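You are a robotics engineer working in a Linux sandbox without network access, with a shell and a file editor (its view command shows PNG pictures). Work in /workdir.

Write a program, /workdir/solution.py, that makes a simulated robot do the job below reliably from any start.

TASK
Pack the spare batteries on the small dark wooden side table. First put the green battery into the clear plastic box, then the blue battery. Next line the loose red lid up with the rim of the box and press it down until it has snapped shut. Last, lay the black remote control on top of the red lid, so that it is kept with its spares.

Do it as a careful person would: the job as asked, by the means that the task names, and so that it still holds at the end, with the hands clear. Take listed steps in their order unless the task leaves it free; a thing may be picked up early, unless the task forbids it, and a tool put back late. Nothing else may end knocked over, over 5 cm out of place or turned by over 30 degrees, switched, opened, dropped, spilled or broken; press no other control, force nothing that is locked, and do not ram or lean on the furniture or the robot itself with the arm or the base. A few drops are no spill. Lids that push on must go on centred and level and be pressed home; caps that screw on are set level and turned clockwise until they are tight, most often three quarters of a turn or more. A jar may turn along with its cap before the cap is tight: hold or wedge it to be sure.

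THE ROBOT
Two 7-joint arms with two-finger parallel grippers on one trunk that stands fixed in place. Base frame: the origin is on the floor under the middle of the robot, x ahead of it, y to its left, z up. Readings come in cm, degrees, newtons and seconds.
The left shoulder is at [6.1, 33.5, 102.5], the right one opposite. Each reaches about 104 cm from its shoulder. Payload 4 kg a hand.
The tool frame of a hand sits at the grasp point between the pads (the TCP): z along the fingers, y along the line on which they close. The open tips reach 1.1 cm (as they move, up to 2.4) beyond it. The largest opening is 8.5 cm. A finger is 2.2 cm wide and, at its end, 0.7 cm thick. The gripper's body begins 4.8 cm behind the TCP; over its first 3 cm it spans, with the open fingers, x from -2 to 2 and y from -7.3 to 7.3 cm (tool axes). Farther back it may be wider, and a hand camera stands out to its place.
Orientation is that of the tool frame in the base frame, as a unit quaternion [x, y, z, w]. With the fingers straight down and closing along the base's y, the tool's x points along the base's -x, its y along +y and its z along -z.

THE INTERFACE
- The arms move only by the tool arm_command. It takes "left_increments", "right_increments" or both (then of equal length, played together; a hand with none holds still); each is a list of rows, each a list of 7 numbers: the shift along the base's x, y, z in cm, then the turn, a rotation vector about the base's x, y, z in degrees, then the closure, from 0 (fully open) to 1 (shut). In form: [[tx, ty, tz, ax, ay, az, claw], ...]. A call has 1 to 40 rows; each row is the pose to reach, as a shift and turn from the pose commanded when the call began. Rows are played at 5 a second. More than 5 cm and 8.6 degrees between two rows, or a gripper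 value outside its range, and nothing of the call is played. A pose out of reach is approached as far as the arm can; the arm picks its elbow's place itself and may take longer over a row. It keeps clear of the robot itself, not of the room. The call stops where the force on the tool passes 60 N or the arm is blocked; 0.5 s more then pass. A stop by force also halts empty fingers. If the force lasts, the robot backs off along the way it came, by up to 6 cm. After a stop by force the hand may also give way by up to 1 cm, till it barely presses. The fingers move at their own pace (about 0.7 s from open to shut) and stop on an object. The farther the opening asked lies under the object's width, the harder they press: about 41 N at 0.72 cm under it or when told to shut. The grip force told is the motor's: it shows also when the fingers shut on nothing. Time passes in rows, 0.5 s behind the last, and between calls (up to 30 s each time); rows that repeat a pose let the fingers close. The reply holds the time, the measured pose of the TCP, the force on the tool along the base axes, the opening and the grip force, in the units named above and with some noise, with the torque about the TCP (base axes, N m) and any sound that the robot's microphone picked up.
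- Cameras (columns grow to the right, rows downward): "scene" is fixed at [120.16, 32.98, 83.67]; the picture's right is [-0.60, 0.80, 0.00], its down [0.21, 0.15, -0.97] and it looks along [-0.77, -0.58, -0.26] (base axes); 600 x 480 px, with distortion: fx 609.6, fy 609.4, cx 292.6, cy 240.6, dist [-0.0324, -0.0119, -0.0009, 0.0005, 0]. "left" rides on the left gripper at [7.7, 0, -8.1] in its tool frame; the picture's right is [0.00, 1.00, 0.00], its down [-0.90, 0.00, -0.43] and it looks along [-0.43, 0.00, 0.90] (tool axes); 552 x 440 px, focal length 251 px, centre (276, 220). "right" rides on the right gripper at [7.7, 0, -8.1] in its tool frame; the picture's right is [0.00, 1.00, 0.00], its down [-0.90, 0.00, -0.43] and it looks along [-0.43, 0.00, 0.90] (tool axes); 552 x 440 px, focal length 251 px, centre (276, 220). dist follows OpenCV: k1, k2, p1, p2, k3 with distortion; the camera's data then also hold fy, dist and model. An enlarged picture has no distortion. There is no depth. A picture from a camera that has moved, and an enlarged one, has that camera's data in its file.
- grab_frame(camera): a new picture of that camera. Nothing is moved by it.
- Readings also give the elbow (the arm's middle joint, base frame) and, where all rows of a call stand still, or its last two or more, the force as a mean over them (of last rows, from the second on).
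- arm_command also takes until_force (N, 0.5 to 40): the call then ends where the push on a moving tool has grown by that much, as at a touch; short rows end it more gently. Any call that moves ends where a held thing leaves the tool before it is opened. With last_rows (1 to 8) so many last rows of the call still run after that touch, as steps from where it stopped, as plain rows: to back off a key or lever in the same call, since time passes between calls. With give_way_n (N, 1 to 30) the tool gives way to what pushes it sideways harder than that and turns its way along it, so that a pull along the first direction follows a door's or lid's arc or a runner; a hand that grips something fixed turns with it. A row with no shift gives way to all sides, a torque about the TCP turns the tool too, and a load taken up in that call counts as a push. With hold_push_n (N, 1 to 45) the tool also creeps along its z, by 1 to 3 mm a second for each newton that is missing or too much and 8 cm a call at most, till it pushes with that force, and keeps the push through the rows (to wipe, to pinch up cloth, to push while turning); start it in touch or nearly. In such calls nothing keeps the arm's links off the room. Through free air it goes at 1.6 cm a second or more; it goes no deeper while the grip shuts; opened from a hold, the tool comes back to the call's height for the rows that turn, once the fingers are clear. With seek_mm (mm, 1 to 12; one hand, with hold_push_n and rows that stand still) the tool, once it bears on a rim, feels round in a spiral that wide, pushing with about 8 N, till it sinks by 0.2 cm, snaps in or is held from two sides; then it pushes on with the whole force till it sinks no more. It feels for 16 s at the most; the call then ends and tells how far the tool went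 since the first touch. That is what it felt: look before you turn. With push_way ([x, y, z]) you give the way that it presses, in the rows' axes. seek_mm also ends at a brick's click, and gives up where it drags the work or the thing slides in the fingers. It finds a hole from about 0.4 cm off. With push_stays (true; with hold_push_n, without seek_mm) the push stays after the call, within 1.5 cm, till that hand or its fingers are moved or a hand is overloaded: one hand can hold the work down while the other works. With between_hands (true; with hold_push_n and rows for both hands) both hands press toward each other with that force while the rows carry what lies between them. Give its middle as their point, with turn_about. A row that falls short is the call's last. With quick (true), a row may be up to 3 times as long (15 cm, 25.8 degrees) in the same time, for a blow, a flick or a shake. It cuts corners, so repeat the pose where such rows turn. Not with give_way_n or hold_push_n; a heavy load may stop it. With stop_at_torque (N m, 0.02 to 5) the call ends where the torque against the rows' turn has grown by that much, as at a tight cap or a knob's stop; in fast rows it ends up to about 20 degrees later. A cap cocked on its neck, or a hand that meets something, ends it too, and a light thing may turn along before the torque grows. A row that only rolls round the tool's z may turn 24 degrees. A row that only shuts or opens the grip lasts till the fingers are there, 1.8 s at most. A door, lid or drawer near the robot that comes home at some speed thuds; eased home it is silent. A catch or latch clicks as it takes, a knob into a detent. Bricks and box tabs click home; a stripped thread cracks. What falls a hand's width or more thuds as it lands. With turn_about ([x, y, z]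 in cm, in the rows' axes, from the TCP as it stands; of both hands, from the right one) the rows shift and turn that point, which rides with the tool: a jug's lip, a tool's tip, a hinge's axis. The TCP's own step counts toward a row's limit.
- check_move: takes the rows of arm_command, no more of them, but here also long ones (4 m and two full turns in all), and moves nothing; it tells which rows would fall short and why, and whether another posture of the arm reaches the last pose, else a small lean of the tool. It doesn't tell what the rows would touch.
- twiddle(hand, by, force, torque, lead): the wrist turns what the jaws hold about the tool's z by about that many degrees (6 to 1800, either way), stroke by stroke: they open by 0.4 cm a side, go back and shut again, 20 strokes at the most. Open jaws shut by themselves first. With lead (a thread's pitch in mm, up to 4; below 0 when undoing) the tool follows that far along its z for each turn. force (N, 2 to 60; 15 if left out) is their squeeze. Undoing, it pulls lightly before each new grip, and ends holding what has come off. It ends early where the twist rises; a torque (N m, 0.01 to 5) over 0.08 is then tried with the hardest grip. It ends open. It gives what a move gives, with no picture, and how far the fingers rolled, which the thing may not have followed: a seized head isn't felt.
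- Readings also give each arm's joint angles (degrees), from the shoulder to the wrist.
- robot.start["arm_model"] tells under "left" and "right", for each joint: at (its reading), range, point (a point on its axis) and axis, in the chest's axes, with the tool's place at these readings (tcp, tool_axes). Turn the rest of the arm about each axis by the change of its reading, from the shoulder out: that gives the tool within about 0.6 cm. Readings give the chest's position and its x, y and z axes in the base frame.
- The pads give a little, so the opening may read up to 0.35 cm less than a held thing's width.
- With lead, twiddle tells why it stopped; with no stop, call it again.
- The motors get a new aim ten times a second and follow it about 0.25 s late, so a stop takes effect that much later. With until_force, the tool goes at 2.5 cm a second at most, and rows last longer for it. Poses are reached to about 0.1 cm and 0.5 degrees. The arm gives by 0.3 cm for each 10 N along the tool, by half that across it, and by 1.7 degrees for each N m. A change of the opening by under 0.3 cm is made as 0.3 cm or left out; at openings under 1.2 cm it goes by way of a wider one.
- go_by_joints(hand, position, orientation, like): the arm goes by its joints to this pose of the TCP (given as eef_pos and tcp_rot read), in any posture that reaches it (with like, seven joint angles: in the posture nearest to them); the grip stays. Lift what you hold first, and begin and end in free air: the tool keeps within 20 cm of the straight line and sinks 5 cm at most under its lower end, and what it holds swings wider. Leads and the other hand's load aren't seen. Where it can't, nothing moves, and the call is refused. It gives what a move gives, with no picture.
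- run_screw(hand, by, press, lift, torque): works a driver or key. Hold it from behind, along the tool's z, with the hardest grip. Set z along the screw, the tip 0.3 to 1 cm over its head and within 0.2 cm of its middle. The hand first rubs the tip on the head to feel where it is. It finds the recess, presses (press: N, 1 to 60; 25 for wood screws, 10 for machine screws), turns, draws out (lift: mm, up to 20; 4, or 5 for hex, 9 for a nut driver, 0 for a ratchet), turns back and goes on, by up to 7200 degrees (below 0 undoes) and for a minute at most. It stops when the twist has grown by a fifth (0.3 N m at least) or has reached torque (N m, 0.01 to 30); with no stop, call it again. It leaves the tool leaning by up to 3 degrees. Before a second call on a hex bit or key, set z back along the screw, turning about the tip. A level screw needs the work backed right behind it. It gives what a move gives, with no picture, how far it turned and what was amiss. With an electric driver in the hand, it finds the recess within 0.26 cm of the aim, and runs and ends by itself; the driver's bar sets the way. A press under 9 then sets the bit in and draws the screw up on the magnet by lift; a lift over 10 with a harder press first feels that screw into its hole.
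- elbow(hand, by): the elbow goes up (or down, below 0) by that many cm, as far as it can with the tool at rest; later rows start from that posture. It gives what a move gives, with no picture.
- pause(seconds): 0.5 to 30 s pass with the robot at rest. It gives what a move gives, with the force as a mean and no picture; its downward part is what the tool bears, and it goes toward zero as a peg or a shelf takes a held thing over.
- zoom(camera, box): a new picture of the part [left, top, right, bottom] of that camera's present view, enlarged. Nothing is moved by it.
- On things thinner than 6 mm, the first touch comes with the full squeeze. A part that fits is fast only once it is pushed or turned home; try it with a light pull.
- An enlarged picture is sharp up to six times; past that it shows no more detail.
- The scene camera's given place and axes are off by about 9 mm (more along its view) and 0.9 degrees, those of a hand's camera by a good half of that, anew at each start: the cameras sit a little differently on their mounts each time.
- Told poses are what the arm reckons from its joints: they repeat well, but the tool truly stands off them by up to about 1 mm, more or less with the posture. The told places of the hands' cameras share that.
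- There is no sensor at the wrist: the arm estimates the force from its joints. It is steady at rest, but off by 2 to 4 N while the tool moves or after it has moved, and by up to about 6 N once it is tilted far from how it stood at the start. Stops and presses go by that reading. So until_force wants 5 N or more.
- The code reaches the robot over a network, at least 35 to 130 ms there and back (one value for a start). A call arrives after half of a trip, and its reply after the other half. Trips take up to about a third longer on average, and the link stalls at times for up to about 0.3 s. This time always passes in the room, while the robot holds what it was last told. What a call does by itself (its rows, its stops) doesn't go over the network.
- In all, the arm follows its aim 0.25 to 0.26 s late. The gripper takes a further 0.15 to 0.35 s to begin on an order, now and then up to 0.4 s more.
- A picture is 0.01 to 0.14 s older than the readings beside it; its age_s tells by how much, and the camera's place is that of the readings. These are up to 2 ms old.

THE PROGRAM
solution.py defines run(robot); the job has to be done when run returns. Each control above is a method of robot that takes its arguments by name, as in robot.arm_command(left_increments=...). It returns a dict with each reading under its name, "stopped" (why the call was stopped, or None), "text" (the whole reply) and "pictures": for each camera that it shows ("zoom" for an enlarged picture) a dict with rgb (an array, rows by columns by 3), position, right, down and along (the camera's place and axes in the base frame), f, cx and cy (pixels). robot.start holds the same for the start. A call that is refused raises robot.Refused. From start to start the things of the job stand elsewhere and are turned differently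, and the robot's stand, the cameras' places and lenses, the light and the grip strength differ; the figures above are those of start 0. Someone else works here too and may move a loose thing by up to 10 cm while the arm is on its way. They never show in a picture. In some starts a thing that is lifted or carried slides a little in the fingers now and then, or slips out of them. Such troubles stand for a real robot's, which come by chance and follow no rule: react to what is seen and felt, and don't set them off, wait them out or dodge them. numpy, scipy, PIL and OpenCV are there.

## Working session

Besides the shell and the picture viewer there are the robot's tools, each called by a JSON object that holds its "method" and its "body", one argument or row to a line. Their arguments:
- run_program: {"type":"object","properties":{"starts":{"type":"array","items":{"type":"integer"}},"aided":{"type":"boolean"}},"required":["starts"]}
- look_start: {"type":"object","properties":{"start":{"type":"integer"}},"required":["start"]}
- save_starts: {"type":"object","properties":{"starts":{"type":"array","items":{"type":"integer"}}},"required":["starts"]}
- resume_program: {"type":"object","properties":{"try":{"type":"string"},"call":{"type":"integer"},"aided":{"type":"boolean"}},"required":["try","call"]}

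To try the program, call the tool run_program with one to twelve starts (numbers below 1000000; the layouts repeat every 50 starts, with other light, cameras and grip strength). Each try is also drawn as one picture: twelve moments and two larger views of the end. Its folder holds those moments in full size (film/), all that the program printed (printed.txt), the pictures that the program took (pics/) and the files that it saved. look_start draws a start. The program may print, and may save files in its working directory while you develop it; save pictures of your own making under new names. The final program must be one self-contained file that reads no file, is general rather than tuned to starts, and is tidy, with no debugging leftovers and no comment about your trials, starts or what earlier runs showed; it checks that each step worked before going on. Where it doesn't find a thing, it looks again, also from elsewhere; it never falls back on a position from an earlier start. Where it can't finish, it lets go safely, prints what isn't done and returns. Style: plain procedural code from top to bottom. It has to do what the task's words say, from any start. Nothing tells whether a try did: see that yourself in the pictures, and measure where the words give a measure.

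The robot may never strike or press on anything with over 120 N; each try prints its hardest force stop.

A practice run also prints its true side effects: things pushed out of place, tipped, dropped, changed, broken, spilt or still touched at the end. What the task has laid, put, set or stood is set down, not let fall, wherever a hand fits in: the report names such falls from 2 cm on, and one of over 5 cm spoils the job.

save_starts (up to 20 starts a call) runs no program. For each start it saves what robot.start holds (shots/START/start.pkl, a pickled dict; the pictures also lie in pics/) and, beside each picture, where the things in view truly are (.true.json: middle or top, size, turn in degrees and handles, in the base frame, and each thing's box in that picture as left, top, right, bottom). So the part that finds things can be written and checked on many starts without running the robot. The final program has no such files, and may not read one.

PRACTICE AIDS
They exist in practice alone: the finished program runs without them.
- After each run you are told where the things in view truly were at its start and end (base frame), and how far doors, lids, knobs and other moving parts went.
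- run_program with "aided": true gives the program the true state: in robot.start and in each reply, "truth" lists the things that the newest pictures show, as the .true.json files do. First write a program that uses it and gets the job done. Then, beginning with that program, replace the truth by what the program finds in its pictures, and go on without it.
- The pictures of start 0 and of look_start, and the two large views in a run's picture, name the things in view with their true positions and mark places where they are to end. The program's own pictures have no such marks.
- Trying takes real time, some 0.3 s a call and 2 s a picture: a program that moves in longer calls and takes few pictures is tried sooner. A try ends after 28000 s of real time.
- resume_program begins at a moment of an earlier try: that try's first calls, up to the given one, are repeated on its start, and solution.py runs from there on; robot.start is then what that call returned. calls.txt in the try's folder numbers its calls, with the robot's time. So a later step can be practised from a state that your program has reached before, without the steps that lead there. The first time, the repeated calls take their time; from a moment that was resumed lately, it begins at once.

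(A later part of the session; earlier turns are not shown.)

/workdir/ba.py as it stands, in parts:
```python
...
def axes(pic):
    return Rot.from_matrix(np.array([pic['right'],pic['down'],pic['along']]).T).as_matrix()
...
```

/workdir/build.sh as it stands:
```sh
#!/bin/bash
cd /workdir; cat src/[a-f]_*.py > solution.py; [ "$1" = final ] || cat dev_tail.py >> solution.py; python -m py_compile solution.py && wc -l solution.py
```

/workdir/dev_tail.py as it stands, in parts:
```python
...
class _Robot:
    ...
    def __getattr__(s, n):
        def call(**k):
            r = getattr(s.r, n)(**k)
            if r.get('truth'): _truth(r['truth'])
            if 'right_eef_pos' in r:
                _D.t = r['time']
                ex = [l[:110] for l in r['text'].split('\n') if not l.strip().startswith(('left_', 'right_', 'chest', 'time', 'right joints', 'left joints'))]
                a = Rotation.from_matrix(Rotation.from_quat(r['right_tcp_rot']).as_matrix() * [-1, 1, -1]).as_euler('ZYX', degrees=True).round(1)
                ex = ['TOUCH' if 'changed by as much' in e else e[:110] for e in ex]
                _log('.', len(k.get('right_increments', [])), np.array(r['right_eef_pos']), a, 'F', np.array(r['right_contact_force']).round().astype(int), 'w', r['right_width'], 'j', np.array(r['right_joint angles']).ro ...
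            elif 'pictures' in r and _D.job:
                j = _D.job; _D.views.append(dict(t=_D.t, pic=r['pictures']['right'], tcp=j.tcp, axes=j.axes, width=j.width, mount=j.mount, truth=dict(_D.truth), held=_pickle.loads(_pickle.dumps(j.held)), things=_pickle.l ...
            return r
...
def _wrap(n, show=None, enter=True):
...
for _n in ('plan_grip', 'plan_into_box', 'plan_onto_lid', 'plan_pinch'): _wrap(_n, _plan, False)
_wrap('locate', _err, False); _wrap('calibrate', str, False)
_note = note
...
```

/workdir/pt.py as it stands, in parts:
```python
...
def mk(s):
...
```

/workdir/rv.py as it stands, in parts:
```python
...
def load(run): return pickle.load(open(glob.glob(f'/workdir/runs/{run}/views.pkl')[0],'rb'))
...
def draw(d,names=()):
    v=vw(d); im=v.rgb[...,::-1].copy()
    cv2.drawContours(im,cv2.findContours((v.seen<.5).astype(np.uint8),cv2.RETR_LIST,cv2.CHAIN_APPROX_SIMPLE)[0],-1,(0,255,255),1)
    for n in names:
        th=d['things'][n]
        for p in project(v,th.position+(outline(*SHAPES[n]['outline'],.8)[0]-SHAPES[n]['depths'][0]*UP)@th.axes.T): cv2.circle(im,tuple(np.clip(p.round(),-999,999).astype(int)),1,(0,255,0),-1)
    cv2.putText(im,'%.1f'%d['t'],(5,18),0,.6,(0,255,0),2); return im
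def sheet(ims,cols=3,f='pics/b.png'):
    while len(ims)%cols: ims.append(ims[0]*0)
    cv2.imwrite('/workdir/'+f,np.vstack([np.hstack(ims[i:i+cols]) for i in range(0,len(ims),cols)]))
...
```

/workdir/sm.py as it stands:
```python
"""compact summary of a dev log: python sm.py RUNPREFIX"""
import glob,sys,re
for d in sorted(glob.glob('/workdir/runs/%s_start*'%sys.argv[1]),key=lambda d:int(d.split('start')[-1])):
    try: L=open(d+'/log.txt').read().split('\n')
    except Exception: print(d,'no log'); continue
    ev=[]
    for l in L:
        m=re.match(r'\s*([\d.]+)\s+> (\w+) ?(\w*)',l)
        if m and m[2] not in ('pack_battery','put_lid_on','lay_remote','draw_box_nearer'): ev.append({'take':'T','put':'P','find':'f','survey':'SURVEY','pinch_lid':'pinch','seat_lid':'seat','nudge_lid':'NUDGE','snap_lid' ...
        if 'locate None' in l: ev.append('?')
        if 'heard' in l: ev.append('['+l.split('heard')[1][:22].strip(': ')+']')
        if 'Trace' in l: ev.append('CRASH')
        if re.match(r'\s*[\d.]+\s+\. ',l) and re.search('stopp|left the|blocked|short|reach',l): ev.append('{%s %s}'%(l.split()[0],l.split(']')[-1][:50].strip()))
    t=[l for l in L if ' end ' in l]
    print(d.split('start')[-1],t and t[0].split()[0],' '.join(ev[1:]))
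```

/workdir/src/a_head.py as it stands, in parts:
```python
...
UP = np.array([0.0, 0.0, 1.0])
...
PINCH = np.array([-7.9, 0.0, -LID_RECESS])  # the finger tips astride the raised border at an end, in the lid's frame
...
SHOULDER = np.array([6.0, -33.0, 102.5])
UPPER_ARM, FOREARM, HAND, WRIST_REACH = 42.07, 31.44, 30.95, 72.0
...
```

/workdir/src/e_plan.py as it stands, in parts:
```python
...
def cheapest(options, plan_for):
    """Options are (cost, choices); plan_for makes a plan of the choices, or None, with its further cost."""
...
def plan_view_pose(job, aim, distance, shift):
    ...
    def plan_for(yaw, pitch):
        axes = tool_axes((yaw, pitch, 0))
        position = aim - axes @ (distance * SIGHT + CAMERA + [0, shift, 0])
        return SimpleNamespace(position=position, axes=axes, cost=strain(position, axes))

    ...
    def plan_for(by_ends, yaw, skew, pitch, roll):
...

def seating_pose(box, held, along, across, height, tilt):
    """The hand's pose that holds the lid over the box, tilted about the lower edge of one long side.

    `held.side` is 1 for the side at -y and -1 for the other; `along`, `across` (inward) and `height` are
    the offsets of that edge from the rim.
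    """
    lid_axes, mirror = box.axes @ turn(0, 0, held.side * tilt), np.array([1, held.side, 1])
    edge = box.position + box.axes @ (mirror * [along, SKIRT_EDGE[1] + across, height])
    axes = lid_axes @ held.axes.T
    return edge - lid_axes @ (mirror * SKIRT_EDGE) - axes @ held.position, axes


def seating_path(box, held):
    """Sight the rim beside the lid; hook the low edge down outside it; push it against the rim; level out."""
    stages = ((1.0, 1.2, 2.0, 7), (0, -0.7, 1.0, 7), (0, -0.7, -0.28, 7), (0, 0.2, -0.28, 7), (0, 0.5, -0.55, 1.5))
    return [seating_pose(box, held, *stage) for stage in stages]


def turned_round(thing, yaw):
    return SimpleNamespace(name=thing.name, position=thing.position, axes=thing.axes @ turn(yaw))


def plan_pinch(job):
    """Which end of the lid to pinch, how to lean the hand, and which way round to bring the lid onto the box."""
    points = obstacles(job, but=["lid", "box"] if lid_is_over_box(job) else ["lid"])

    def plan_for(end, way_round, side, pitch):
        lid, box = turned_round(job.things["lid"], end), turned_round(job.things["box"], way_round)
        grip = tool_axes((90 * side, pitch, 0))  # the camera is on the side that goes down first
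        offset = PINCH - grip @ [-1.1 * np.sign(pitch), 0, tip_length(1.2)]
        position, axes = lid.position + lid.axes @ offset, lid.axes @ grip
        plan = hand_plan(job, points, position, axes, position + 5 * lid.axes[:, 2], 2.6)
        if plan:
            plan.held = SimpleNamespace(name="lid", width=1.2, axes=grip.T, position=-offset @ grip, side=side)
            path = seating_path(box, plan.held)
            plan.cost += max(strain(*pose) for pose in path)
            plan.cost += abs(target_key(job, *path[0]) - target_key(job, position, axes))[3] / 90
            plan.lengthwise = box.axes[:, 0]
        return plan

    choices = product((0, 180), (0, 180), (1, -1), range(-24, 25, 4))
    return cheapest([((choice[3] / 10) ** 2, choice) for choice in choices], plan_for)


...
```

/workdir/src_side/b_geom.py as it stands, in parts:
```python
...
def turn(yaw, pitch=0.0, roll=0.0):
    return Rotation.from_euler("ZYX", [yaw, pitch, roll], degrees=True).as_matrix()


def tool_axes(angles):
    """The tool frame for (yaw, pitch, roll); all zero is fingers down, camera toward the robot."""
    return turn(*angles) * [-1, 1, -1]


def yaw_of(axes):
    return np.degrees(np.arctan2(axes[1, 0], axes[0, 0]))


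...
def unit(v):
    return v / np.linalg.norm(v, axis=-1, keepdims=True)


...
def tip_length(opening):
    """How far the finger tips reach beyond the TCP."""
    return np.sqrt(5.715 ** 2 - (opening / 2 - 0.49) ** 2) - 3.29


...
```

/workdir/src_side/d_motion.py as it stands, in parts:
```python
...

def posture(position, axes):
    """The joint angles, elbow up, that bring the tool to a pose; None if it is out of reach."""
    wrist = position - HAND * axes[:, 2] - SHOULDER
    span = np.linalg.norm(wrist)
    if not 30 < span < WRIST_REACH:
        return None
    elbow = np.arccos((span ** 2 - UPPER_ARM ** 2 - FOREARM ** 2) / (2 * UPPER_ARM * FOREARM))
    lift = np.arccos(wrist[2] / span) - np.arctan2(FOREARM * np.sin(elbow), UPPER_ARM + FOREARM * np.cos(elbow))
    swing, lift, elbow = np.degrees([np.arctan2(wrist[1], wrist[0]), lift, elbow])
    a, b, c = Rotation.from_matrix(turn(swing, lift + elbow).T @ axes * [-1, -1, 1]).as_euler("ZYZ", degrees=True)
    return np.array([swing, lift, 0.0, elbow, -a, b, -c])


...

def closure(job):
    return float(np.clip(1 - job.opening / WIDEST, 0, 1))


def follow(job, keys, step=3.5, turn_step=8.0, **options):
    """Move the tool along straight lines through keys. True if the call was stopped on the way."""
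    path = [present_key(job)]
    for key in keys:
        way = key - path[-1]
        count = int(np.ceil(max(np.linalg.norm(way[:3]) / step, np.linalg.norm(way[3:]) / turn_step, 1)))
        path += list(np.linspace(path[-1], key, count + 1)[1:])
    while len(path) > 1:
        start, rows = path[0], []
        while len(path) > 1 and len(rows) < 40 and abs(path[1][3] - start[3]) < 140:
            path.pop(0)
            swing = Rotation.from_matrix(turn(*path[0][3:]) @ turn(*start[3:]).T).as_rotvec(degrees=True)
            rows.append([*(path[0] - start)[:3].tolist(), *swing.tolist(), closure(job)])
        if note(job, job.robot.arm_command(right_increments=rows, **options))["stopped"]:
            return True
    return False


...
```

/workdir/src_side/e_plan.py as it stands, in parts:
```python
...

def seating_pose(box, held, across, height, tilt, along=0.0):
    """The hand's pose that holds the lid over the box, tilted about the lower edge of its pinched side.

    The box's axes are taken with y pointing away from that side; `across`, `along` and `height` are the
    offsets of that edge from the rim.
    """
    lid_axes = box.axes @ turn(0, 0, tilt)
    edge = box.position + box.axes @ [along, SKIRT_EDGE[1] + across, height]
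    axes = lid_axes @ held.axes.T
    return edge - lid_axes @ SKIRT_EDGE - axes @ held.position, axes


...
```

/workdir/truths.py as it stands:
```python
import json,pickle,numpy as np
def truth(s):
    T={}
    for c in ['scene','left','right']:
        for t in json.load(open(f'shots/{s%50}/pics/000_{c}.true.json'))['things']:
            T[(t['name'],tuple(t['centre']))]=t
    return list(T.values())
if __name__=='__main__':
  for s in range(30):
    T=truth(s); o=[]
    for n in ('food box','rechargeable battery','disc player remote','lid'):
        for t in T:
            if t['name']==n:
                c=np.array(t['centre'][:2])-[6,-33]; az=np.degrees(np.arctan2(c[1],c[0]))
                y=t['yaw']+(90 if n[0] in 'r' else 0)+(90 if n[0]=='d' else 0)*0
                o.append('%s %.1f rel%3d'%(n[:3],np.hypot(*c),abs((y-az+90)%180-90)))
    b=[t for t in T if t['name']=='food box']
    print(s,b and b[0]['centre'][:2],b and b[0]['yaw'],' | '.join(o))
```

```bash
cd /workdir && python - <<'E'
def sub(f,a,b):
    s=open(f).read(); assert a in s,(f,a); open(f,'w').write(s.replace(a,b,1))
a,d,e,f='src/a_head.py','src/d_motion.py','src/e_plan.py','src/f_steps.py'
sub(e,'''    stages = ((1.0, 1.2, 2.0, 7), (0, -0.7, 1.0, 7), (0, -0.7, -0.28, 7), (0, 0.2, -0.28, 7), (0, 0.5, -0.55, 1.5))
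''','''    from_camera = -np.sign(held.axes[0, 1]) * held.side
    stages = ((3 * from_camera, 2.0, 7), (-0.7, 1.0, 7), (-0.7, -0.28, 7), (0.2, -0.28, 7), (0.5, -0.55, 1.5))
''')
sub(e,'held, along, across, height','held, across, height')
sub(e,'[along, SKIRT','[0, SKIRT')
sub(e,'''; `along`, `across` (inward) and `height` are
    the offsets''','''; `across` (inward) and `height` are the
    offsets''')
sub(e,'def plan_for(end, way_round, side, pitch)','def plan_for(end, way_round, side, yaw, pitch)')
sub(e,'''tool_axes((90 * side, pitch, 0))  # the camera is on the side that goes down first''','tool_axes((yaw, pitch, 0))')
sub(e,'''(1, -1), range(-24, 25, 4))
    return cheapest([((choice[3] / 10)''','''(1, -1), (90, 270), range(-24, 25, 4))
    return cheapest([((choice[4] / 10)''')
E
python pt2.py | sed 's/np.float64//g' | cut -c1-120
```

```text
[[-0.   -1.   -0.  ]
 [-0.98  0.   -0.17]
 [ 0.17  0.   -0.98]]
0 1.3[180   4   0] -1 [ 0.9 -7.9  2.1] -> [[172, 11, 0], [172, 6, 0]] [0.0, 0.0, 0.0, 0.0, (0.7)]
1 1.3[180  -8   0] 1 [-0.8 -7.9  2.1] -> [[127, -15, 0], [127, -9, 0]] [0.0, 0.0, 0.0, 0.0, 0.0]
2 0.4[180  -4   0] 1 [-0.9  7.9  2.1] -> [[194, 3, 0], [194, -2, 0]] [0.0, 0.0, 0.0, 0.0, 0.0]
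3 0.7[180   0   0] 1 [ 0.  -7.9  2. ] -> [[122, -7, 0], [122, -1, 0]] [0.0, 0.0, 0.0, 0.0, 0.0]
4 0.4[180  -4   0] -1 [-0.9 -7.9  2.1] -> [[169, 3, 0], [169, -2, 0]] [0.0, 0.0, 0.0, 0.0, 0.0]
5 2.8[180   8   0] -1 [ 0.8 -7.9  2.1] -> [[165, 15, 0], [165, 10, 0]] [0.0, 0.0, 0.0, 0.0, (0.8)]
6 1.1[180   0   0] 1 [0.  7.9 2. ] -> [[276, 7, 0], [276, 1, 0]] [0.0, 0.0, 0.0, 0.0, 0.0]
7 0.1[180   0   0] 1 [0.  7.9 2. ] -> [[180, 7, 0], [180, 2, 0]] [0.0, 0.0, 0.0, 0.0, 0.0]
8 0.7[180  -4   0] 1 [-0.9  7.9  2.1] -> [[162, 3, 0], [162, -2, 0]] [0.0, 0.0, 0.0, 0.0, 0.0]
9 0.9[180   0   0] 1 [0.  7.9 2. ] -> [[255, 7, 0], [255, 2, 0]] [0.0, 0.0, 0.0, 0.0, 0.0]
10 1.1[180  -4   0] 1 [-0.9 -7.9  2.1] -> [[106, -11, 0], [106, -6, 0]] [0.0, 0.0, 0.0, 0.0, 0.0]
11 0.7[180  -4   0] 1 [-0.9  7.9  2.1] -> [[208, 3, 0], [208, -2, 0]] [0.0, 0.0, 0.0, 0.0, 0.0]
12 1.4[180  -8   0] 1 [-0.8 -7.9  2.1] -> [[116, -15, 0], [116, -9, 0]] [0.0, 0.0, 0.0, 0.0, 0.0]
13 0.6[180   0   0] 1 [ 0.  -7.9  2. ] -> [[131, -7, 0], [131, -1, 0]] [0.0, 0.0, 0.0, 0.0, 0.0]
14 0.3[180   0   0] 1 [0.  7.9 2. ] -> [[206, 7, 0], [206, 1, 0]] [0.0, 0.0, 0.0, 0.0, 0.0]
15 0.1[180   0   0] -1 [ 0.  -7.9  2. ] -> [[175, 7, 0], [175, 1, 0]] [0.0, 0.0, 0.0, 0.0, 0.0]
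16 1.2[180  -4   0] 1 [-0.9 -7.9  2.1] -> [[127, -11, 0], [127, -6, 0]] [0.0, 0.0, 0.0, 0.0, 0.0]
17 1.1[180   0   0] 1 [0.  7.9 2. ] -> [[273, 7, 0], [273, 1, 0]] [0.0, 0.0, 0.0, 0.0, 0.0]
18 2.2[180  12   0] 1 [0.6 7.9 2.2] -> [[199, 19, 0], [199, 14, 0]] [0.0, 0.0, 0.0, 0.0, (0.5)]
19 0.2[180   0   0] 1 [0.  7.9 2. ] -> [[171, 7, 0], [171, 1, 0]] [0.0, 0.0, 0.0, 0.0, 0.0]
20 1.8[180  12   0] 1 [0.6 7.9 2.2] -> [[199, 19, 0], [199, 14, 0]] [0.0, 0.0, 0.0, 0.0, 0.0]
21 1.0[180  -4   0] -1 [-0.9 -7.9  2.1] -> [[114, 3, 0], [114, -2, 0]] [0.0, 0.0, 0.0, 0.0, 0.0]
22 0.5[180  -4   0] -1 [-0.9 -7.9  2.1] -> [[160, 3, 0], [160, -2, 0]] [0.0, 0.0, 0.0, 0.0, 0.0]
23 0.8[180  -4   0] -1 [-0.9 -7.9  2.1] -> [[161, 3, 0], [161, -2, 0]] [0.0, 0.0, 0.0, 0.0, (0.3)]
24 5.4[180 -16   0] 1 [-0.4 -7.9  2.2] -> [[351, -23, 0], [351, -17, 0]] [(0.2), 0.0, 0.0, 0.0, (0.8)]
25 0.8[180   0   0] 1 [0.  7.9 2. ] -> [[246, 7, 0], [246, 2, 0]] [0.0, 0.0, 0.0, 0.0, 0.0]
26 1.3[180  -4   0] 1 [-0.9  7.9  2.1] -> [[259, 3, 0], [259, -2, 0]] [0.0, 0.0, 0.0, 0.0, 0.0]
27 0.1[180   0   0] 1 [0.  7.9 2. ] -> [[180, 7, 0], [180, 2, 0]] [0.0, 0.0, 0.0, 0.0, 0.0]
28 0.5[180  -4   0] 1 [-0.9  7.9  2.1] -> [[203, 3, 0], [203, -2, 0]] [0.0, 0.0, 0.0, 0.0, 0.0]
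29 0.4[180   0   0] -1 [ 0.  -7.9  2. ] -> [[151, 7, 0], [151, 1, 0]] [0.0, 0.0, 0.0, 0.0, 0.0]
```

```bash
cd /workdir && python - <<'E'
from pt import *
job=mk(24); print(job.things['box'].position,yaw_of(job.things['box'].axes),job.things['lid'].position)
lid=turned_round(job.things['lid'],0)
for pitch in (0,4,8,12,16):
  for end in (0,180):
    lid=turned_round(job.things['lid'],end)
    for yaw in (90,270):
        grip=tool_axes((yaw,pitch,0)); offset = PINCH - grip @ [-1.1 * np.sign(pitch), 0, tip_length(1.2)]
        p,a=lid.position+lid.axes@offset,lid.axes@grip
        j=posture(p,a)
        if abs(j[6])<90: print(pitch,end,j.round(),posture(p+5*UP,a).round())
E
```

```text
[ 79.  -21.4  53.1] -99.0 [ 51.  -15.   49.7]
0 0 [ 30.  77.   0.  83.   0.  20. -30.] [ 30.  70.   0.  87.  -0.  23. -30.]
0 180 [ 13.  75.   0.  95.  -0.  10. -13.] [ 13.  68.   0.  99.  -0.  13. -13.]
4 0 [ 31.  76.   0.  85.   8.  15. -38.] [ 31.  70.   0.  89.   7.  18. -37.]
4 180 [ 13.  74.   0.  98.  12.   4. -25.] [ 13.  68.   0. 101.   7.   7. -20.]
8 0 [ 32.  76.   0.  89.  28.   9. -59.] [ 32.  69.   0.  93.  21.  12. -53.]
```

```bash
cd /workdir && python - <<'E'
import pickle
s=pickle.load(open('shots/24/start.pkl','rb'))
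print([j['range'] for j in s['arm_model']['right']['joints']] if 'joints' in s['arm_model']['right'] else s['arm_model']['right'])
E
sed 's/right joints allow.*//' runs/021_start3/log.txt | awk '$1>30 && $1<62' | cut -c1-250
```

```text
{'at': [6.53, 51.67, 34.85, 91.37, -36.52, 48.79, -137.23], 'range': [[-175.0, 175.0], [-126.0, 126.0], [-175.0, 175.0], [2.0, 145.0], [-175.0, 175.0], [-117.0, 117.0], [-175.0, 175.0]], 'point': [[6.0, -33.0, -12.84], [6.06, -33.53, 0.0], [22.53, -32.29, 13.05], [39.09, -29.87, 25.81], [50.76, -39.99, 11.8], [56.61, -45.4, 4.83], [56.63, -45.39, -11.92]], 'axis': [[0.0, 0.0, 1.0], [-0.1138, 0.9935, 0.0], [-0.7793, -0.0892, -0.6202], [0.2587, 0.8557, -0.4482], [-0.5519, 0.5118, 0.6585], [0.6797, 0.7335, -0.0004], [-0.0001, 0.0006, 1.0]], 'slides': [False, False, False, False, False, False, False], 'tcp': [56.63, -45.4, -26.12], 'tool_axes': [[-1.0, 0.0009, -0.0001], [0.0009, 1.0, -0.0006], [0.0001, -0.0006, -1.0]]}
  31.2   . 10 [77.35 3.94 51.16] [179.7 30.2 -3.6] F [-1 2 0] w 6.45 j [ 19 34 -4 24 -40]
  34.3   . 13 [77.37 4. 49.31] [179.7 30.2 -3.6] F [-2 3 3] w 6.45 j [ 20 31 -4 24 -41]
  35.1   . 1 [77.35 3.95 49.63] [179.7 30.2 -3.6] F [-2 3 1] w 6.45 j [ 20 31 -4 24 -41]
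  36.5   . 1 [77.35 3.96 49.63] [179.7 30.3 -3.8] F [-2 3 1] w 5.04 j [ 20 31 -4 24 -41]
  38.2   . 6 [74.58 3.62 54.38] [179.7 30.2 -3.6] F [-2 2 1] w 5.04 j [ 19 50 -4 17 -40]
  38.2  > put box
  38.2   < plan_into_box cost 2.92 [ 79.42 -20.47 50.63] [-59. -16. 7.] open 5.7 (0.8s)
  43.6   . 27 [ 77.36 -11.24 59.46] [-105.8 1.8 3.5] F [-1 1 -3] w 5.04 j [-11 2 11 75 57] right hand out of reach, approached as far as the arm can: row 17 (row 17: joint 4 at its end (1 is at the sho
  43.6   < locate box [ 78.85 -19.81 53.12] yaw 31.4 tilt 0.0 m 1.00 ERR [-0.15 -0.01 0.02] -0.6 (tilt 0) (0.1s)
  45.9   . 7 [ 79.39 -20.36 59.4 ] [-58.4 -16. 7.1] F [-1 1 -1] w 5.04 j [ 25 40 -14 46 109]
  49.4   . 14 [ 79.39 -20.39 52.64] [-58.6 -16. 7. ] F [0 1 1] w 5.04 j [ 25 30 -14 46 106]
  54.1   . 22 [ 79.41 -20.3 50.36] [-58.6 -16. 7. ] F [1 1 0] w 4.99 j [ 25 25 -13 47 105] TOUCH
  55.6   . 1 [ 79.4 -20.42 50.37] [-58.5 -16. 6.5] F [0 2 0] w 5.72 j [ 25 24 -13 49 105]
  57.5   . 7 [ 79.38 -20.28 59.43] [-58.3 -16. 6.5] F [-1 0 0] w 5.72 j [ 23 38 -12 47 108]
  57.5  > find green
  59.7   . 13 [ 80.38 -22.75 60.44] [-85.2 -3.9 4.8] F [-2 0 0] w 8.51 j [ 24 2 -19 76 85] right hand out of reach, approached as far as the arm can: row 4 (row 4: joint 4 at its end (1 is at the shoul
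  61.8   . 6 [ 73.85 -23.79 62.33] [-85.6 20.1 0. ] F [ 1 -2 0] w 8.51 j [ 7 38 -30 64 110]
  61.8   < locate green [ 80. -20.9 48.9] yaw 32.9 tilt 0.0 m 0.97 ERR [-0.1 0. 0.1] -0.1 (tilt 45) (0.0s)
  61.8   < locate box [ 78.97 -19.89 53.04] yaw 31.5 tilt 0.0 m 1.00 ERR [-0.03 -0.09 -0.06] -0.5 (tilt 0) (0.1s)
  61.8 > pack_battery blue
  61.8  > take blue
  61.8   < plan_grip cost 0.46 [72.25 -5.65 49.66] [-125. 10. 0.] open 6.4 (0.0s)
```

```bash
cd /workdir && python - <<'E'
def cut(f,a,b,new):
    s=open(f).read(); i=s.index(a); j=s.index(b,i) if b else len(s); open(f,'w').write(s[:i]+new+s[j:])
def sub(f,a,b):
    s=open(f).read(); assert a in s,(f,a); open(f,'w').write(s.replace(a,b,1))
a,d,e,f='src/a_head.py','src/d_motion.py','src/e_plan.py','src/f_steps.py'
cut(d,'def posture','def closure','''def wrist_of(position, axes):
    """The way from the shoulder to the wrist."""
    return position - HAND * axes[:, 2] - SHOULDER


def posture(position, axes):
    """The joint angles, elbow up, that bring the tool to a pose; None if it is out of reach."""
    wrist = wrist_of(position, axes)
    span = np.linalg.norm(wrist)
    if not 30 < span < WRIST_REACH:
        return None
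    elbow = np.arccos((span ** 2 - UPPER_ARM ** 2 - FOREARM ** 2) / (2 * UPPER_ARM * FOREARM))
    lift = np.arccos(wrist[2] / span) - np.arctan2(FOREARM * np.sin(elbow), UPPER_ARM + FOREARM * np.cos(elbow))
    swing, lift, elbow = np.degrees([np.arctan2(wrist[1], wrist[0]), lift, elbow])
    a, b, c = Rotation.from_matrix(turn(swing, lift + elbow).T @ axes * [-1, -1, 1]).as_euler("ZYZ", degrees=True)
    return np.array([swing, lift, 0.0, elbow, -a, b, -c])


def strain(position, axes):
    """A cost that grows as a pose nears the limits of the arm and is infinite beyond them."""
    joints = posture(position, axes)
    if joints is None or abs(joints[4]) > 90 or not 2 < joints[5] < 110 or abs(joints[6]) > 155:
        return np.inf
    return (max(0, 32 - joints[3]) + max(0, 20 - joints[5]) + max(0, abs(joints[6]) - 140)) / 10


def as_key(position, axes, joints):
    """A pose as x, y, z, yaw, pitch and roll, with the yaw counted on as far as the wrist has rolled."""
    angles = Rotation.from_matrix(axes * [-1, 1, -1]).as_euler("ZYX", degrees=True)
    near = 180 + np.degrees(np.arctan2(*(position - SHOULDER)[1::-1])) + joints[4] / 2 + joints[6]
    angles[0] += 360 * round((near - angles[0]) / 360)
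    return np.r_[position, angles]


def present_key(job):
    return as_key(job.tcp, job.axes, job.reply["right_joint angles"])


def target_key(job, position, axes):
    joints = posture(position, axes)
    return as_key(position, axes, job.reply["right_joint angles"] if joints is None else joints)


def within_reach(key):
    """A key, drawn in toward the shoulder if the arm would have to stretch too far for it."""
    wrist = wrist_of(key[:3], tool_axes(key[3:]))
    excess = max(0.0, np.linalg.norm(wrist) - WRIST_REACH - 0.6)
    return key - np.r_[excess * unit(wrist[:2]), 0, 0, 0, 0]


''')
sub(d,'path += list(np.linspace(path[-1], key, count + 1)[1:])','path += map(within_reach, np.linspace(path[-1], key, count + 1)[1:])')
sub('dev_tail.py',"ex = [l[:110] for l in r['text'].split('\\n') if not l.strip().startswith(('left_', 'right_', 'chest', 'time', 'right joints', 'left joints'))]","ex = [l[:110] for l in r['text'].split('\\n') if not l.strip().startswith(('left_', 'right_', 'chest', 'time')) and 'joints allow' not in l]")
sub('dev_tail.py',"_wrap('locate'","""_wrap('fit_held', _err, False) if 'fit_held' in globals() else None
_wrap('locate'""")
E
python pt2.py | sed 's/np.float64//g' | grep -E '^(24|0|5|18) '; ./build.sh
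```

```text
0 1.3[180   4   0] -1 [ 0.9 -7.9  2.1] -> [[172, 11, 0], [172, 6, 0]] [0.0, 0.0, 0.0, 0.0, (0.7)]
5 2.8[180   8   0] -1 [ 0.8 -7.9  2.1] -> [[165, 15, 0], [165, 10, 0]] [0.0, 0.0, 0.0, 0.0, (0.8)]
18 2.2[180  12   0] 1 [0.6 7.9 2.2] -> [[199, 19, 0], [199, 14, 0]] [0.0, 0.0, 0.0, 0.0, (0.5)]
24 2.7[180   4   0] -1 [ 0.9 -7.9  2.1] -> [[171, 11, 0], [171, 6, 0]] [0.0, 0.0, 0.0, 0.0, (0.8)]
1103 solution.py
```

{"method": "run_program", "body": {
  "starts": [3,18,24,4,9,10],
  "aided": true
}}

```text
start 3: the program ran to its end; ended at 182 s after 107 calls; force stops 0; side effects: none; picture: runs/024_start3/film.png
truly, at the start (base frame, cm): rechargeable battery middle [78.3, 4.0, 47.7], turned 0.0 degrees; food box middle [79.0, -19.8, 50.0], turned -148.0 degrees; rechargeable battery middle [72.4, -5.5, 47.7], turned 55.0 degrees; disc player remote middle [66.8, 3.0, 47.9], turned -90.0 degrees; lid middle [63.3, -15.0, 48.8], turned -90.0 degrees; disc player remote play button middle [71.0, 4.1, 49.0], slid to -0.0 (shut 0.0, open 0.2); disc player remote eject button middle [73.4, 4.1, 49.0], slid to -0.0 (shut 0.0, open 0.2); disc player remote stop button middle [71.0, 1.9, 49.0], slid to -0.0 (shut 0.0, open 0.2); grey cushion middle [27.1, -48.0, 52.3]
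truly, at the end (base frame, cm): rechargeable battery middle [80.7, -21.5, 48.1], turned 123.0 degrees; food box middle [79.4, -20.3, 50.0], turned -148.0 degrees; rechargeable battery middle [79.7, -17.0, 48.1], turned 66.0 degrees; disc player remote middle [79.3, -20.2, 54.7], turned -58.0 degrees; lid middle [79.4, -20.3, 52.9], turned -148.0 degrees; disc player remote play button middle [82.3, -17.0, 55.8], slid to -0.0 (shut 0.0, open 0.2); disc player remote stop button middle [83.4, -18.9, 55.8], slid to -0.0 (shut 0.0, open 0.2); disc player remote eject button middle [84.3, -15.8, 55.8], slid to -0.0 (shut 0.0, open 0.2); coaster middle [85.8, 2.0, 47.2], turned -90.0 degrees
truly, parts that move: disc player remote play button slides from 0 (shut) to 2 (open) mm: -0 at the start, -0 to -0 on the way, -0 at the end; disc player remote eject button slides from 0 (shut) to 2 (open) mm: -0 at the start, -0 to -0 on the way, -0 at the end; disc player remote stop button slides from 0 (shut) to 2 (open) mm: -0 at the start, -0 to -0 on the way, -0 at the end
Done: both batteries are in the shut box and the remote lies on its lid.

start 18: the program ran to its end; ended at 196 s after 118 calls; force stops 0; side effects: none; picture: runs/024_start18/film.png
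truly, at the start (base frame, cm): rechargeable battery middle [78.6, 4.0, 47.7], turned 0.0 degrees; food box middle [81.9, -20.7, 50.0], turned 109.0 degrees; rechargeable battery middle [74.1, -0.4, 47.7], turned -33.0 degrees; disc player remote middle [60.7, 3.3, 47.9], turned -73.0 degrees; lid middle [63.6, -15.0, 48.8], turned -90.0 degrees; disc player remote play button middle [64.4, 5.6, 49.0], slid to -0.0 (shut 0.0, open 0.2); disc player remote eject button middle [66.7, 6.3, 49.0], slid to -0.0 (shut 0.0, open 0.2); disc player remote stop button middle [65.0, 3.5, 49.0], slid to -0.0 (shut 0.0, open 0.2); grey cushion middle [27.1, -48.0, 52.3]
truly, at the end (base frame, cm): rechargeable battery middle [85.7, -19.7, 48.1], turned 18.0 degrees; food box middle [83.9, -20.4, 50.0], turned 109.0 degrees; rechargeable battery middle [83.3, -20.6, 48.1], turned 18.0 degrees; disc player remote middle [83.6, -20.5, 54.7], turned -163.0 degrees; lid middle [83.9, -20.4, 52.9], turned -71.0 degrees; disc player remote play button middle [85.9, -24.2, 55.8], slid to -0.0 (shut 0.0, open 0.2); disc player remote stop button middle [83.8, -24.9, 55.8], slid to -0.0 (shut 0.0, open 0.2); disc player remote eject button middle [86.7, -26.5, 55.8], slid to -0.0 (shut 0.0, open 0.2); coaster middle [86.1, 2.0, 47.2], turned -90.0 degrees
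truly, parts that move: disc player remote play button slides from 0 (shut) to 2 (open) mm: -0 at the start, -0 to -0 on the way, -0 at the end; disc player remote eject button slides from 0 (shut) to 2 (open) mm: -0 at the start, -0 to -0 on the way, -0 at the end; disc player remote stop button slides from 0 (shut) to 2 (open) mm: -0 at the start, -0 to -0 on the way, -0 at the end
Done: both batteries are in the shut box and the remote lies on its lid.

start 24: the program ran to its end; ended at 179 s after 106 calls; force stops 0; side effects: none; picture: runs/024_start24/film.png
truly, at the start (base frame, cm): rechargeable battery middle [66.3, 6.0, 47.7], turned 168.0 degrees; food box middle [79.0, -21.4, 50.0], turned -99.0 degrees; rechargeable battery middle [60.0, -13.0, 47.7], turned -87.0 degrees; disc player remote middle [54.5, 3.0, 47.9], turned -90.0 degrees; lid middle [51.0, -15.0, 48.8], turned -90.0 degrees; disc player remote eject button middle [61.1, 4.1, 49.0], slid to -0.0 (shut 0.0, open 0.2); disc player remote play button middle [58.7, 4.1, 49.0], slid to -0.0 (shut 0.0, open 0.2); disc player remote stop button middle [58.7, 1.9, 49.0], slid to -0.0 (shut 0.0, open 0.2); coaster middle [73.5, 2.0, 47.2], turned -90.0 degrees; grey cushion middle [22.1, -48.0, 52.3]
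truly, at the end (base frame, cm): rechargeable battery middle [80.0, -23.9, 48.1], turned 79.0 degrees; food box middle [79.6, -21.6, 50.0], turned -99.0 degrees; rechargeable battery middle [80.3, -19.7, 48.1], turned -98.0 degrees; disc player remote middle [79.6, -21.8, 54.7], turned -9.0 degrees; lid middle [79.6, -21.6, 52.9], turned 81.0 degrees; disc player remote play button middle [79.2, -17.4, 55.8], slid to -0.0 (shut 0.0, open 0.2); disc player remote eject button middle [79.5, -15.1, 55.8], slid to -0.0 (shut 0.0, open 0.2); disc player remote stop button middle [81.3, -17.8, 55.8], slid to -0.0 (shut 0.0, open 0.2); coaster middle [73.5, 2.0, 47.2], turned -90.0 degrees
truly, parts that move: disc player remote eject button slides from 0 (shut) to 2 (open) mm: -0 at the start, -0 to -0 on the way, -0 at the end; disc player remote play button slides from 0 (shut) to 2 (open) mm: -0 at the start, -0 to -0 on the way, -0 at the end; disc player remote stop button slides from 0 (shut) to 2 (open) mm: -0 at the start, -0 to -0 on the way, -0 at the end
Done: both batteries are in the shut box and the remote lies on its lid.

start 4: the program ran to its end; ended at 174 s after 105 calls; force stops 0; side effects: none; picture: runs/024_start4/film.png
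truly, at the start (base frame, cm): rechargeable battery middle [65.9, 5.8, 47.7], turned -54.0 degrees; food box middle [70.4, -15.5, 50.0], turned -101.0 degrees; rechargeable battery middle [56.3, -2.6, 47.7], turned 60.0 degrees; disc player remote middle [51.3, 5.1, 47.9], turned -97.0 degrees; lid middle [52.7, -15.0, 48.8], turned -90.0 degrees; disc player remote play button middle [55.6, 5.7, 49.0], slid to -0.0 (shut 0.0, open 0.2); disc player remote eject button middle [58.0, 5.4, 49.0], slid to -0.0 (shut 0.0, open 0.2); disc player remote stop button middle [55.3, 3.5, 49.0], slid to -0.0 (shut 0.0, open 0.2); coaster middle [75.2, 2.0, 47.2], turned -90.0 degrees
truly, at the end (base frame, cm): rechargeable battery middle [71.4, -13.5, 48.1], turned -100.0 degrees; food box middle [71.1, -15.6, 50.0], turned -101.0 degrees; rechargeable battery middle [70.8, -17.7, 48.1], turned 80.0 degrees; disc player remote middle [71.0, -15.6, 54.7], turned -10.0 degrees; lid middle [71.1, -15.6, 52.9], turned -101.0 degrees; disc player remote play button middle [70.7, -11.3, 55.8], slid to -0.0 (shut 0.0, open 0.2); disc player remote stop button middle [72.8, -11.7, 55.8], slid to -0.0 (shut 0.0, open 0.2); disc player remote eject button middle [71.1, -8.9, 55.8], slid to -0.0 (shut 0.0, open 0.2); coaster middle [75.2, 2.0, 47.2], turned -90.0 degrees
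truly, parts that move: disc player remote play button slides from 0 (shut) to 2 (open) mm: -0 at the start, -0 to -0 on the way, -0 at the end; disc player remote eject button slides from 0 (shut) to 2 (open) mm: -0 at the start, -0 to -0 on the way, -0 at the end; disc player remote stop button slides from 0 (shut) to 2 (open) mm: -0 at the start, -0 to -0 on the way, -0 at the end
Done: both batteries are in the shut box and the remote lies on its lid.

start 9: the program ran to its end; ended at 196 s after 117 calls; force stops 0; side effects: none; picture: runs/024_start9/film.png
truly, at the start (base frame, cm): rechargeable battery middle [67.9, 5.4, 47.7], turned -79.0 degrees; food box middle [72.2, -22.7, 50.0], turned -15.0 degrees; rechargeable battery middle [65.6, -7.9, 47.7], turned -78.0 degrees; disc player remote middle [53.7, 0.1, 47.9], turned -136.0 degrees; lid middle [54.5, -18.7, 48.8], turned -90.0 degrees; disc player remote play button middle [57.4, -2.1, 49.0], slid to -0.0 (shut 0.0, open 0.2); disc player remote eject button middle [59.1, -3.9, 49.0], slid to -0.0 (shut 0.0, open 0.2); disc player remote stop button middle [55.8, -3.7, 49.0], slid to -0.0 (shut 0.0, open 0.2); coaster middle [77.0, -1.7, 47.2], turned -90.0 degrees
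truly, at the end (base frame, cm): rechargeable battery middle [74.3, -23.2, 48.1], turned -16.0 degrees; food box middle [72.3, -22.8, 50.0], turned -15.0 degrees; rechargeable battery middle [70.1, -22.4, 48.1], turned -16.0 degrees; disc player remote middle [72.3, -22.7, 54.7], turned 75.0 degrees; lid middle [72.3, -22.8, 52.9], turned -15.0 degrees; disc player remote stop button middle [68.6, -20.5, 55.8], slid to -0.0 (shut 0.0, open 0.2); disc player remote play button middle [68.0, -22.7, 55.8], slid to -0.0 (shut 0.0, open 0.2); disc player remote eject button middle [65.7, -22.1, 55.8], slid to -0.0 (shut 0.0, open 0.2); coaster middle [77.0, -1.7, 47.2], turned -90.0 degrees
truly, parts that move: disc player remote play button slides from 0 (shut) to 2 (open) mm: -0 at the start, -0 to -0 on the way, -0 at the end; disc player remote eject button slides from 0 (shut) to 2 (open) mm: -0 at the start, -0 to -0 on the way, -0 at the end; disc player remote stop button slides from 0 (shut) to 2 (open) mm: -0 at the start, -0 to -0 on the way, -0 at the end
Done: both batteries are in the shut box and the remote lies on its lid.

start 10: the program ran to its end; ended at 194 s after 124 calls; force stops 0; side effects: food box/cap on the floor; picture: runs/024_start10/film.png
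truly, at the start (base frame, cm): rechargeable battery middle [69.0, 0.6, 47.7], turned -138.0 degrees; food box middle [71.0, -27.0, 50.0], turned -164.0 degrees; rechargeable battery middle [64.0, -13.3, 47.7], turned -87.0 degrees; disc player remote middle [55.9, -1.7, 47.9], turned 38.0 degrees; lid middle [54.5, -25.1, 48.3], turned -90.0 degrees; disc player remote stop button middle [54.2, 2.3, 49.0], slid to -0.0 (shut 0.0, open 0.2); disc player remote eject button middle [51.0, 2.9, 49.0], slid to -0.0 (shut 0.0, open 0.2); disc player remote play button middle [52.5, 1.0, 49.0], slid to -0.0 (shut 0.0, open 0.2); coaster middle [77.0, -8.1, 47.2], turned -90.0 degrees
truly, at the end (base frame, cm): rechargeable battery middle [72.9, -26.5, 48.1], turned -164.0 degrees; food box middle [71.0, -27.0, 50.0], turned -164.0 degrees; rechargeable battery middle [69.1, -27.6, 48.1], turned -163.0 degrees; disc player remote middle [55.9, -1.7, 47.9], turned 38.0 degrees; lid middle [45.8, -48.9, 5.4], turned -87.0 degrees; coaster middle [77.0, -8.1, 47.2], turned -90.0 degrees; disc player remote play button middle [52.5, 1.0, 49.0], slid to -0.0 (shut 0.0, open 0.2); disc player remote stop button middle [54.2, 2.3, 49.0], slid to -0.0 (shut 0.0, open 0.2); disc player remote eject button middle [51.0, 2.9, 49.0], slid to -0.0 (shut 0.0, open 0.2)
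truly, parts that move: disc player remote stop button slides from 0 (shut) to 2 (open) mm: -0 at the start, -0 to -0 on the way, -0 at the end; disc player remote eject button slides from 0 (shut) to 2 (open) mm: -0 at the start, -0 to -0 on the way, -0 at the end; disc player remote play button slides from 0 (shut) to 2 (open) mm: -0 at the start, -0 to -0 on the way, -0 at the end
Stopped: I can't find the lid. Not done: put the lid on the box; press the lid shut; lay the remote on the lid.
```

```bash
cd /workdir && python sm.py 024
```

```text
3 181.8 Tg Pbo fg Tbl Pbo fbl fl pinch seat fl snap [snap] Tr Pl fr
4 173.6 Tg Pbo fg Tbl Pbo fbl fl pinch seat fl snap [snap] Tr Pl fr
9 195.6 Tg Pbo fg Tbl Pbo fbl fl pinch seat fl snap [snap] Tr {159.1 stopped in row 6 (right hand): the held thing lef} fr Tr Pl fr
10 194.0 Tg Pbo fg Tbl Pbo fbl fl pinch {105.3 stopped in row 1 (right hand): the held thing lef} fl pinch {123.7 stopped in row 1 (right hand): the held thing lef} fl pinch [thud] fl ? ? ? ? SURVEY ? ? ? ? SURVEY ? ? ? ? SURVEY ? ? ? ? LEAVE
18 196.0 Tg Pbo fg Tbl Pbo fbl fl pinch {108.3 stopped in row 5 (right hand): the held thing lef} fl pinch seat fl snap [snap stops so far: 1] {152.5 heard: snap stops so far: 1 stopped in row 15 (ri} Tr Pl fr
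24 179.4 Tg Pbo fg Tbl Pbo fbl fl ? pinch seat fl snap [snap] Tr Pl fr
```

```bash
cd /workdir && awk '$1>88 && $1<150' runs/024_start10/log.txt | cut -c1-160; awk '$1>140 && $1<160' runs/024_start18/log.txt | cut -c1-260; grep -B3 -A3 'locate None' runs/024_start24/log.txt | cut -c1-160
```

```text
  88.3   . 6 [ 74.9 -23.7 62.45] [105.9 20.1 0. ] F [-2 -1 -1] w 8.52 j [ 31 39 -12 60 -89]
  88.3   < locate blue [ 69.17 -27.69 48.8 ] yaw 106.8 tilt 0.0 m 1.00 ERR [ 0.07 -0.09 -0. ] -0.2 (tilt 0) (0.1s)
  88.3   < locate box [ 71.02 -27.1 53.06] yaw 15.6 tilt 0.0 m 1.00 ERR [ 0.02 -0.1 -0.04] -0.4 (tilt 0) (0.1s)
  88.3 > put_lid_on
  88.3  > find lid
  91.2   . 10 [ 47.84 -25.01 62.94] [85.9 10.1 -0.3] F [1 1 0] w 8.52 j [ 20 106 -26 20 -90]
  93.0   . 6 [ 60.95 -23.43 62.7 ] [85.9 19.8 0.2] F [0 0 1] w 8.52 j [ 34 72 -20 49 -102]
  93.0   < locate lid [ 54.5 -25.28 49.09] yaw 89.5 tilt 3.4 m 1.00 ERR [-0. -0.18 -0.06] -0.5 (tilt 4) (0.1s)
  93.0   < locate box [ 71.06 -27.21 53.01] yaw 15.7 tilt 0.0 m 0.96 ERR [ 0.06 -0.21 -0.09] -0.3 (tilt 0) (0.1s)
  93.0  > pinch_lid
  93.0   < plan_pinch cost 1.59 [ 53.5 -33.28 50.68] [180. -4. -3.] open 2.6 (0.1s)
  97.3   . 17 [ 53.55 -33.56 55.67] [179.8 -3.8 -3.5] F [-1 0 1] w 2.6 j [-11 90 19 24 -12]
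  97.3   < locate lid [ 54.48 -25.14 49.1 ] yaw 89.5 tilt 3.4 m 1.00 ERR [-0.02 -0.04 -0.05] -0.5 (tilt 4) (0.1s)
  98.3   . 1 [ 53.54 -33.49 55.69] [179.8 -3.8 -3.5] F [-1 0 2] w 2.6 j [-11 90 19 24 -12]
 100.6   . 9 [ 53.48 -33.16 51.35] [179.8 -4.4 -3.4] F [0 0 2] w 2.6 j [-10 87 19 22 -12]
 102.8   . 12 [ 53.53 -33.16 50.7 ] [179.8 -4.4 -3.5] F [0 0 3] w 2.64 j [-10 86 19 22 -12] TOUCH
 103.6   . 1 [ 53.53 -33.16 50.69] [179.8 -4.4 -3.5] F [0 0 4] w 2.64 j [-10 86 19 22 -12]
 105.3   . 1 [ 53.67 -33.19 50.99] [179.8 -4.1 -3.5] F [-1 0 4] w 0.81 j [-10 86 19 22 -12] stopped in row 1 (right hand): the held thing left the tool; the com
 106.4   . 1 [ 53.66 -33.17 50.93] [179.8 -4.1 -3.5] F [0 1 3] w 2.6 j [-10 86 19 22 -12]
 108.2   . 6 [ 53.64 -33.16 59.39] [179.8 -4.1 -3.5] F [-1 0 0] w 2.6 j [-12 92 18 26 -12]
 108.2  > find lid
 110.9   . 11 [ 59.02 -30.31 62.71] [-120.3 20.1 -0.1] F [-1 1 1] w 8.52 j [-34 96 46 17 34]
 112.8   . 6 [ 50.2 -19.58 62.75] [-120.4 -0.1 0.2] F [-2 1 0] w 8.52 j [-16 102 39 22 8]
 112.8   < locate lid [ 54.53 -26.18 49.09] yaw 89.3 tilt 4.2 m 1.00 ERR [-0.07 -0.08 -0.06] -0.7 (tilt 4) (0.1s)
 112.8   < locate box [ 71. -27.14 53.05] yaw 15.5 tilt 0.0 m 0.98 ERR [-0. -0.14 -0.05] -0.5 (tilt 0) (0.1s)
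 112.8  > pinch_lid
 112.8   < plan_pinch cost 1.32 [ 53.51 -34.2 50.59] [180. -4. -4.] open 2.6 (0.1s)
 116.1   . 12 [ 53.56 -34.56 55.46] [-180. -3.7 -4.5] F [-2 0 1] w 2.56 j [-12 90 20 24 -11]
 116.1   < locate lid [ 54.6 -26.09 49.09] yaw 89.5 tilt 3.6 m 1.00 ERR [-0. 0.01 -0.06] -0.5 (tilt 4) (0.1s)
 117.1   . 1 [ 53.5 -34.47 55.61] [179.4 -4.3 -4.3] F [ 0 -1 2] w 2.56 j [-12 90 20 24 -11]
 119.4   . 9 [ 53.63 -34.12 51.3 ] [179.9 -4.1 -3.8] F [0 0 2] w 2.56 j [-11 86 20 22 -11]
 121.7   . 12 [ 53.64 -34.14 50.62] [179.9 -4.1 -3.8] F [ 1 -1 2] w 2.56 j [-11 86 20 22 -11] TOUCH
 122.4   . 1 [ 53.64 -34.15 50.61] [179.9 -4.1 -3.8] F [ 0 -1 4] w 2.56 j [-11 86 20 22 -11]
 123.7   . 1 [ 53.61 -34.12 50.55] [179.9 -4.1 -3.9] F [-1 1 1] w 0.72 j [-11 86 20 22 -11] stopped in row 1 (right hand): the held thing left the tool; the com
 124.8   . 1 [ 53.68 -34.16 50.66] [179.9 -4. -3.9] F [-1 0 2] w 2.6 j [-11 86 20 22 -11]
 126.7   . 6 [ 53.61 -34.09 59.32] [179.9 -4. -3.9] F [0 0 0] w 2.6 j [-13 92 18 27 -11]
 126.7  > find lid
 129.4   . 11 [ 59.09 -31.29 62.73] [-120.1 20. -0.2] F [-1 0 -1] w 8.52 j [-35 96 45 18 35]
 131.2   . 6 [ 50.31 -20.59 62.68] [-119.9 -0.1 0.4] F [0 0 1] w 8.52 j [-17 102 42 23 8]
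 131.2   < locate lid [ 54.73 -28.55 48.91] yaw 85.8 tilt 5.3 m 0.99 ERR [-0.07 -0.05 -0.14] -0.2 (tilt 5) (0.2s)
 131.2   < locate box [ 71.01 -27.13 53.05] yaw 15.7 tilt 0.0 m 0.97 ERR [ 0.01 -0.13 -0.05] -0.3 (tilt 0) (0.1s)
 131.2  > pinch_lid
 131.2   < plan_pinch cost 1.31 [ 53.22 -36.52 50.25] [176. -4. -5.] open 2.6 (0.1s)
 134.9   . 13 [ 53.19 -36.91 55.11] [176.2 -4. -5.5] F [-2 0 1] w 2.56 j [-13 90 19 24 -10]
 134.9   < locate lid [ 54.83 -28.42 48.92] yaw 85.8 tilt 4.5 m 0.99 ERR [ 0.03 0.08 -0.13] -0.2 (tilt 5) (0.1s)
 135.8   . 1 [ 53.28 -36.91 55.26] [176.1 -4. -5.5] F [-2 0 1] w 2.56 j [-13 90 19 24 -10]
 138.2   . 9 [ 53.38 -36.36 50.94] [176. -3.9 -5.1] F [1 1 1] w 2.56 j [-12 86 19 21 -10]
 141.1   . 12 [ 53.36 -36.35 49.28] [176. -4. -5.] F [-1 0 0] w 2.56 j [-11 85 19 21 -10]
 141.9   . 1 [ 53.36 -36.35 49.21] [176.2 -3.8 -5. ] F [0 0 1] w 2.56 j [-11 85 19 21 -10]
 143.1   . 1 [ 53.35 -36.35 49.2 ] [176.2 -3.8 -5. ] F [0 0 0] w 0.72 j [-11 85 19 21 -10]
 144.4   . 1 [ 53.35 -36.35 49.21] [176.2 -3.8 -5. ] F [0 0 0] w 2.64 j [-11 85 19 21 -10] heard: thud
 146.3   . 7 [ 53.35 -36.4 59.43] [176.2 -3.8 -5. ] F [0 0 0] w 2.64 j [-13 93 17 26 -10]
 146.3  > find lid
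 149.1   . 11 [ 59. -33.82 62.5 ] [-123.8 19.9 -0.1] F [-2 0 1] w 8.48 j [-35 96 48 18 32]
 141.2   . 6 [ 78.11 -15.27 67.75] [-161.5 19.8 0.1] F [ 0 -1 -1] w 8.48 j [-3 59 2 31 5]
 141.2   < locate lid [ 82.36 -20.79 53.8 ] yaw 108.1 tilt 0.9 m 1.00 ERR [-0.04 -0.19 -0.15] -0.9 (tilt 0) (0.2s)
 141.2 > snap_lid
 143.5  . 7 [ 81.75 -21.05 59.04] [-161.6 14.9 -0. ] F [ 1 0 -2] w 0.0 j [-4 35 2 44 11]
 143.5  < locate lid [ 82.3 -20.74 53.78] yaw 107.8 tilt 0.3 m 1.00 ERR [-0.1 -0.14 -0.17] -1.2 (tilt 0) (0.1s)
 144.5  . 1 [ 81.72 -20.89 58.96] [-161.6 14.9 -0. ] F [ 0 0 -2] w 0.0 j [-4 35 2 44 11]
 146.1  . 5 [ 81.66 -20.92 56.67] [-161.9 15.2 -0. ] F [ 0 -1 -1] w 0.0 j [-4 33 2 43 11]
 148.4  . 9 [ 81.76 -20.94 56.13] [-162. 15.2 -0. ] F [-1 -1 1] w 0.0 j [-4 32 2 43 11] TOUCH
 152.5  . 15 [ 83.19 -20.72 55.98] [-162. 16.4 0.2] F [-2 -1 3] w 0.0 j [-4 27 1 45 11] heard: snap stops so far: 1 stopped in row 15 (right hand): the arm was blocked; the commanded pose is now the measured one
 155.1  . 10 [ 83.19 -20.71 59.8 ] [-162. 16.5 0.1] F [-1 -1 -2] w 0.0 j [-4 32 2 45 11] stops so far: 1
 156.5  . 4 [ 83.1 -20.71 56.71] [-161.8 16.4 0.1] F [-2 -1 -2] w 0.0 j [-4 28 1 44 11] stops so far: 1
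 159.2  . 9 [ 83.19 -20.74 56.02] [-161.8 16.5 0.1] F [-1 0 -2] w 0.0 j [-4 27 1 45 11] stops so far: 1 TOUCH
  90.1   . 10 [ 52.96 -21.83 63.28] [171.4 -0.1 0.1] F [0 1 0] w 8.47 j [ 2 98 -4 22 -19]
  91.9   . 6 [52.49 -8.29 63.28] [151.4 20.1 -0.1] F [ 1 0 -1] w 8.47 j [ 26 99 -21 13 -53]
  91.9   < locate lid [ 51.13 -15.05 49.75] yaw 90.2 tilt 1.5 m 0.97 ERR [ 0.13 -0.05 0.1 ] 0.2 (tilt 0) (0.2s)
  91.9   < locate None (0.1s)
  91.9  > pinch_lid
  91.9   < plan_pinch cost 5.69 [ 50.77 -22.95 51.96] [-180. -16. 0.] open 2.6 (0.2s)
  94.8   . 9 [ 50.75 -23. 56.95] [-179.6 -16.1 -0.1] F [-1 0 1] w 2.6 j [-2 80 -1 42 -9]
```

```bash
cd /workdir && python - <<'E'
from rv import *
V=load('024_start10')
L=[d for d in V if 85<d['t']<148]
print([round(d['t']) for d in L])
sheet([draw(d,['lid']) for d in (L[1],L[2],L[5],L[6],L[8],L[9])],3)
E
```

```text
[86, 88, 91, 93, 97, 111, 113, 116, 129, 131, 135]
```

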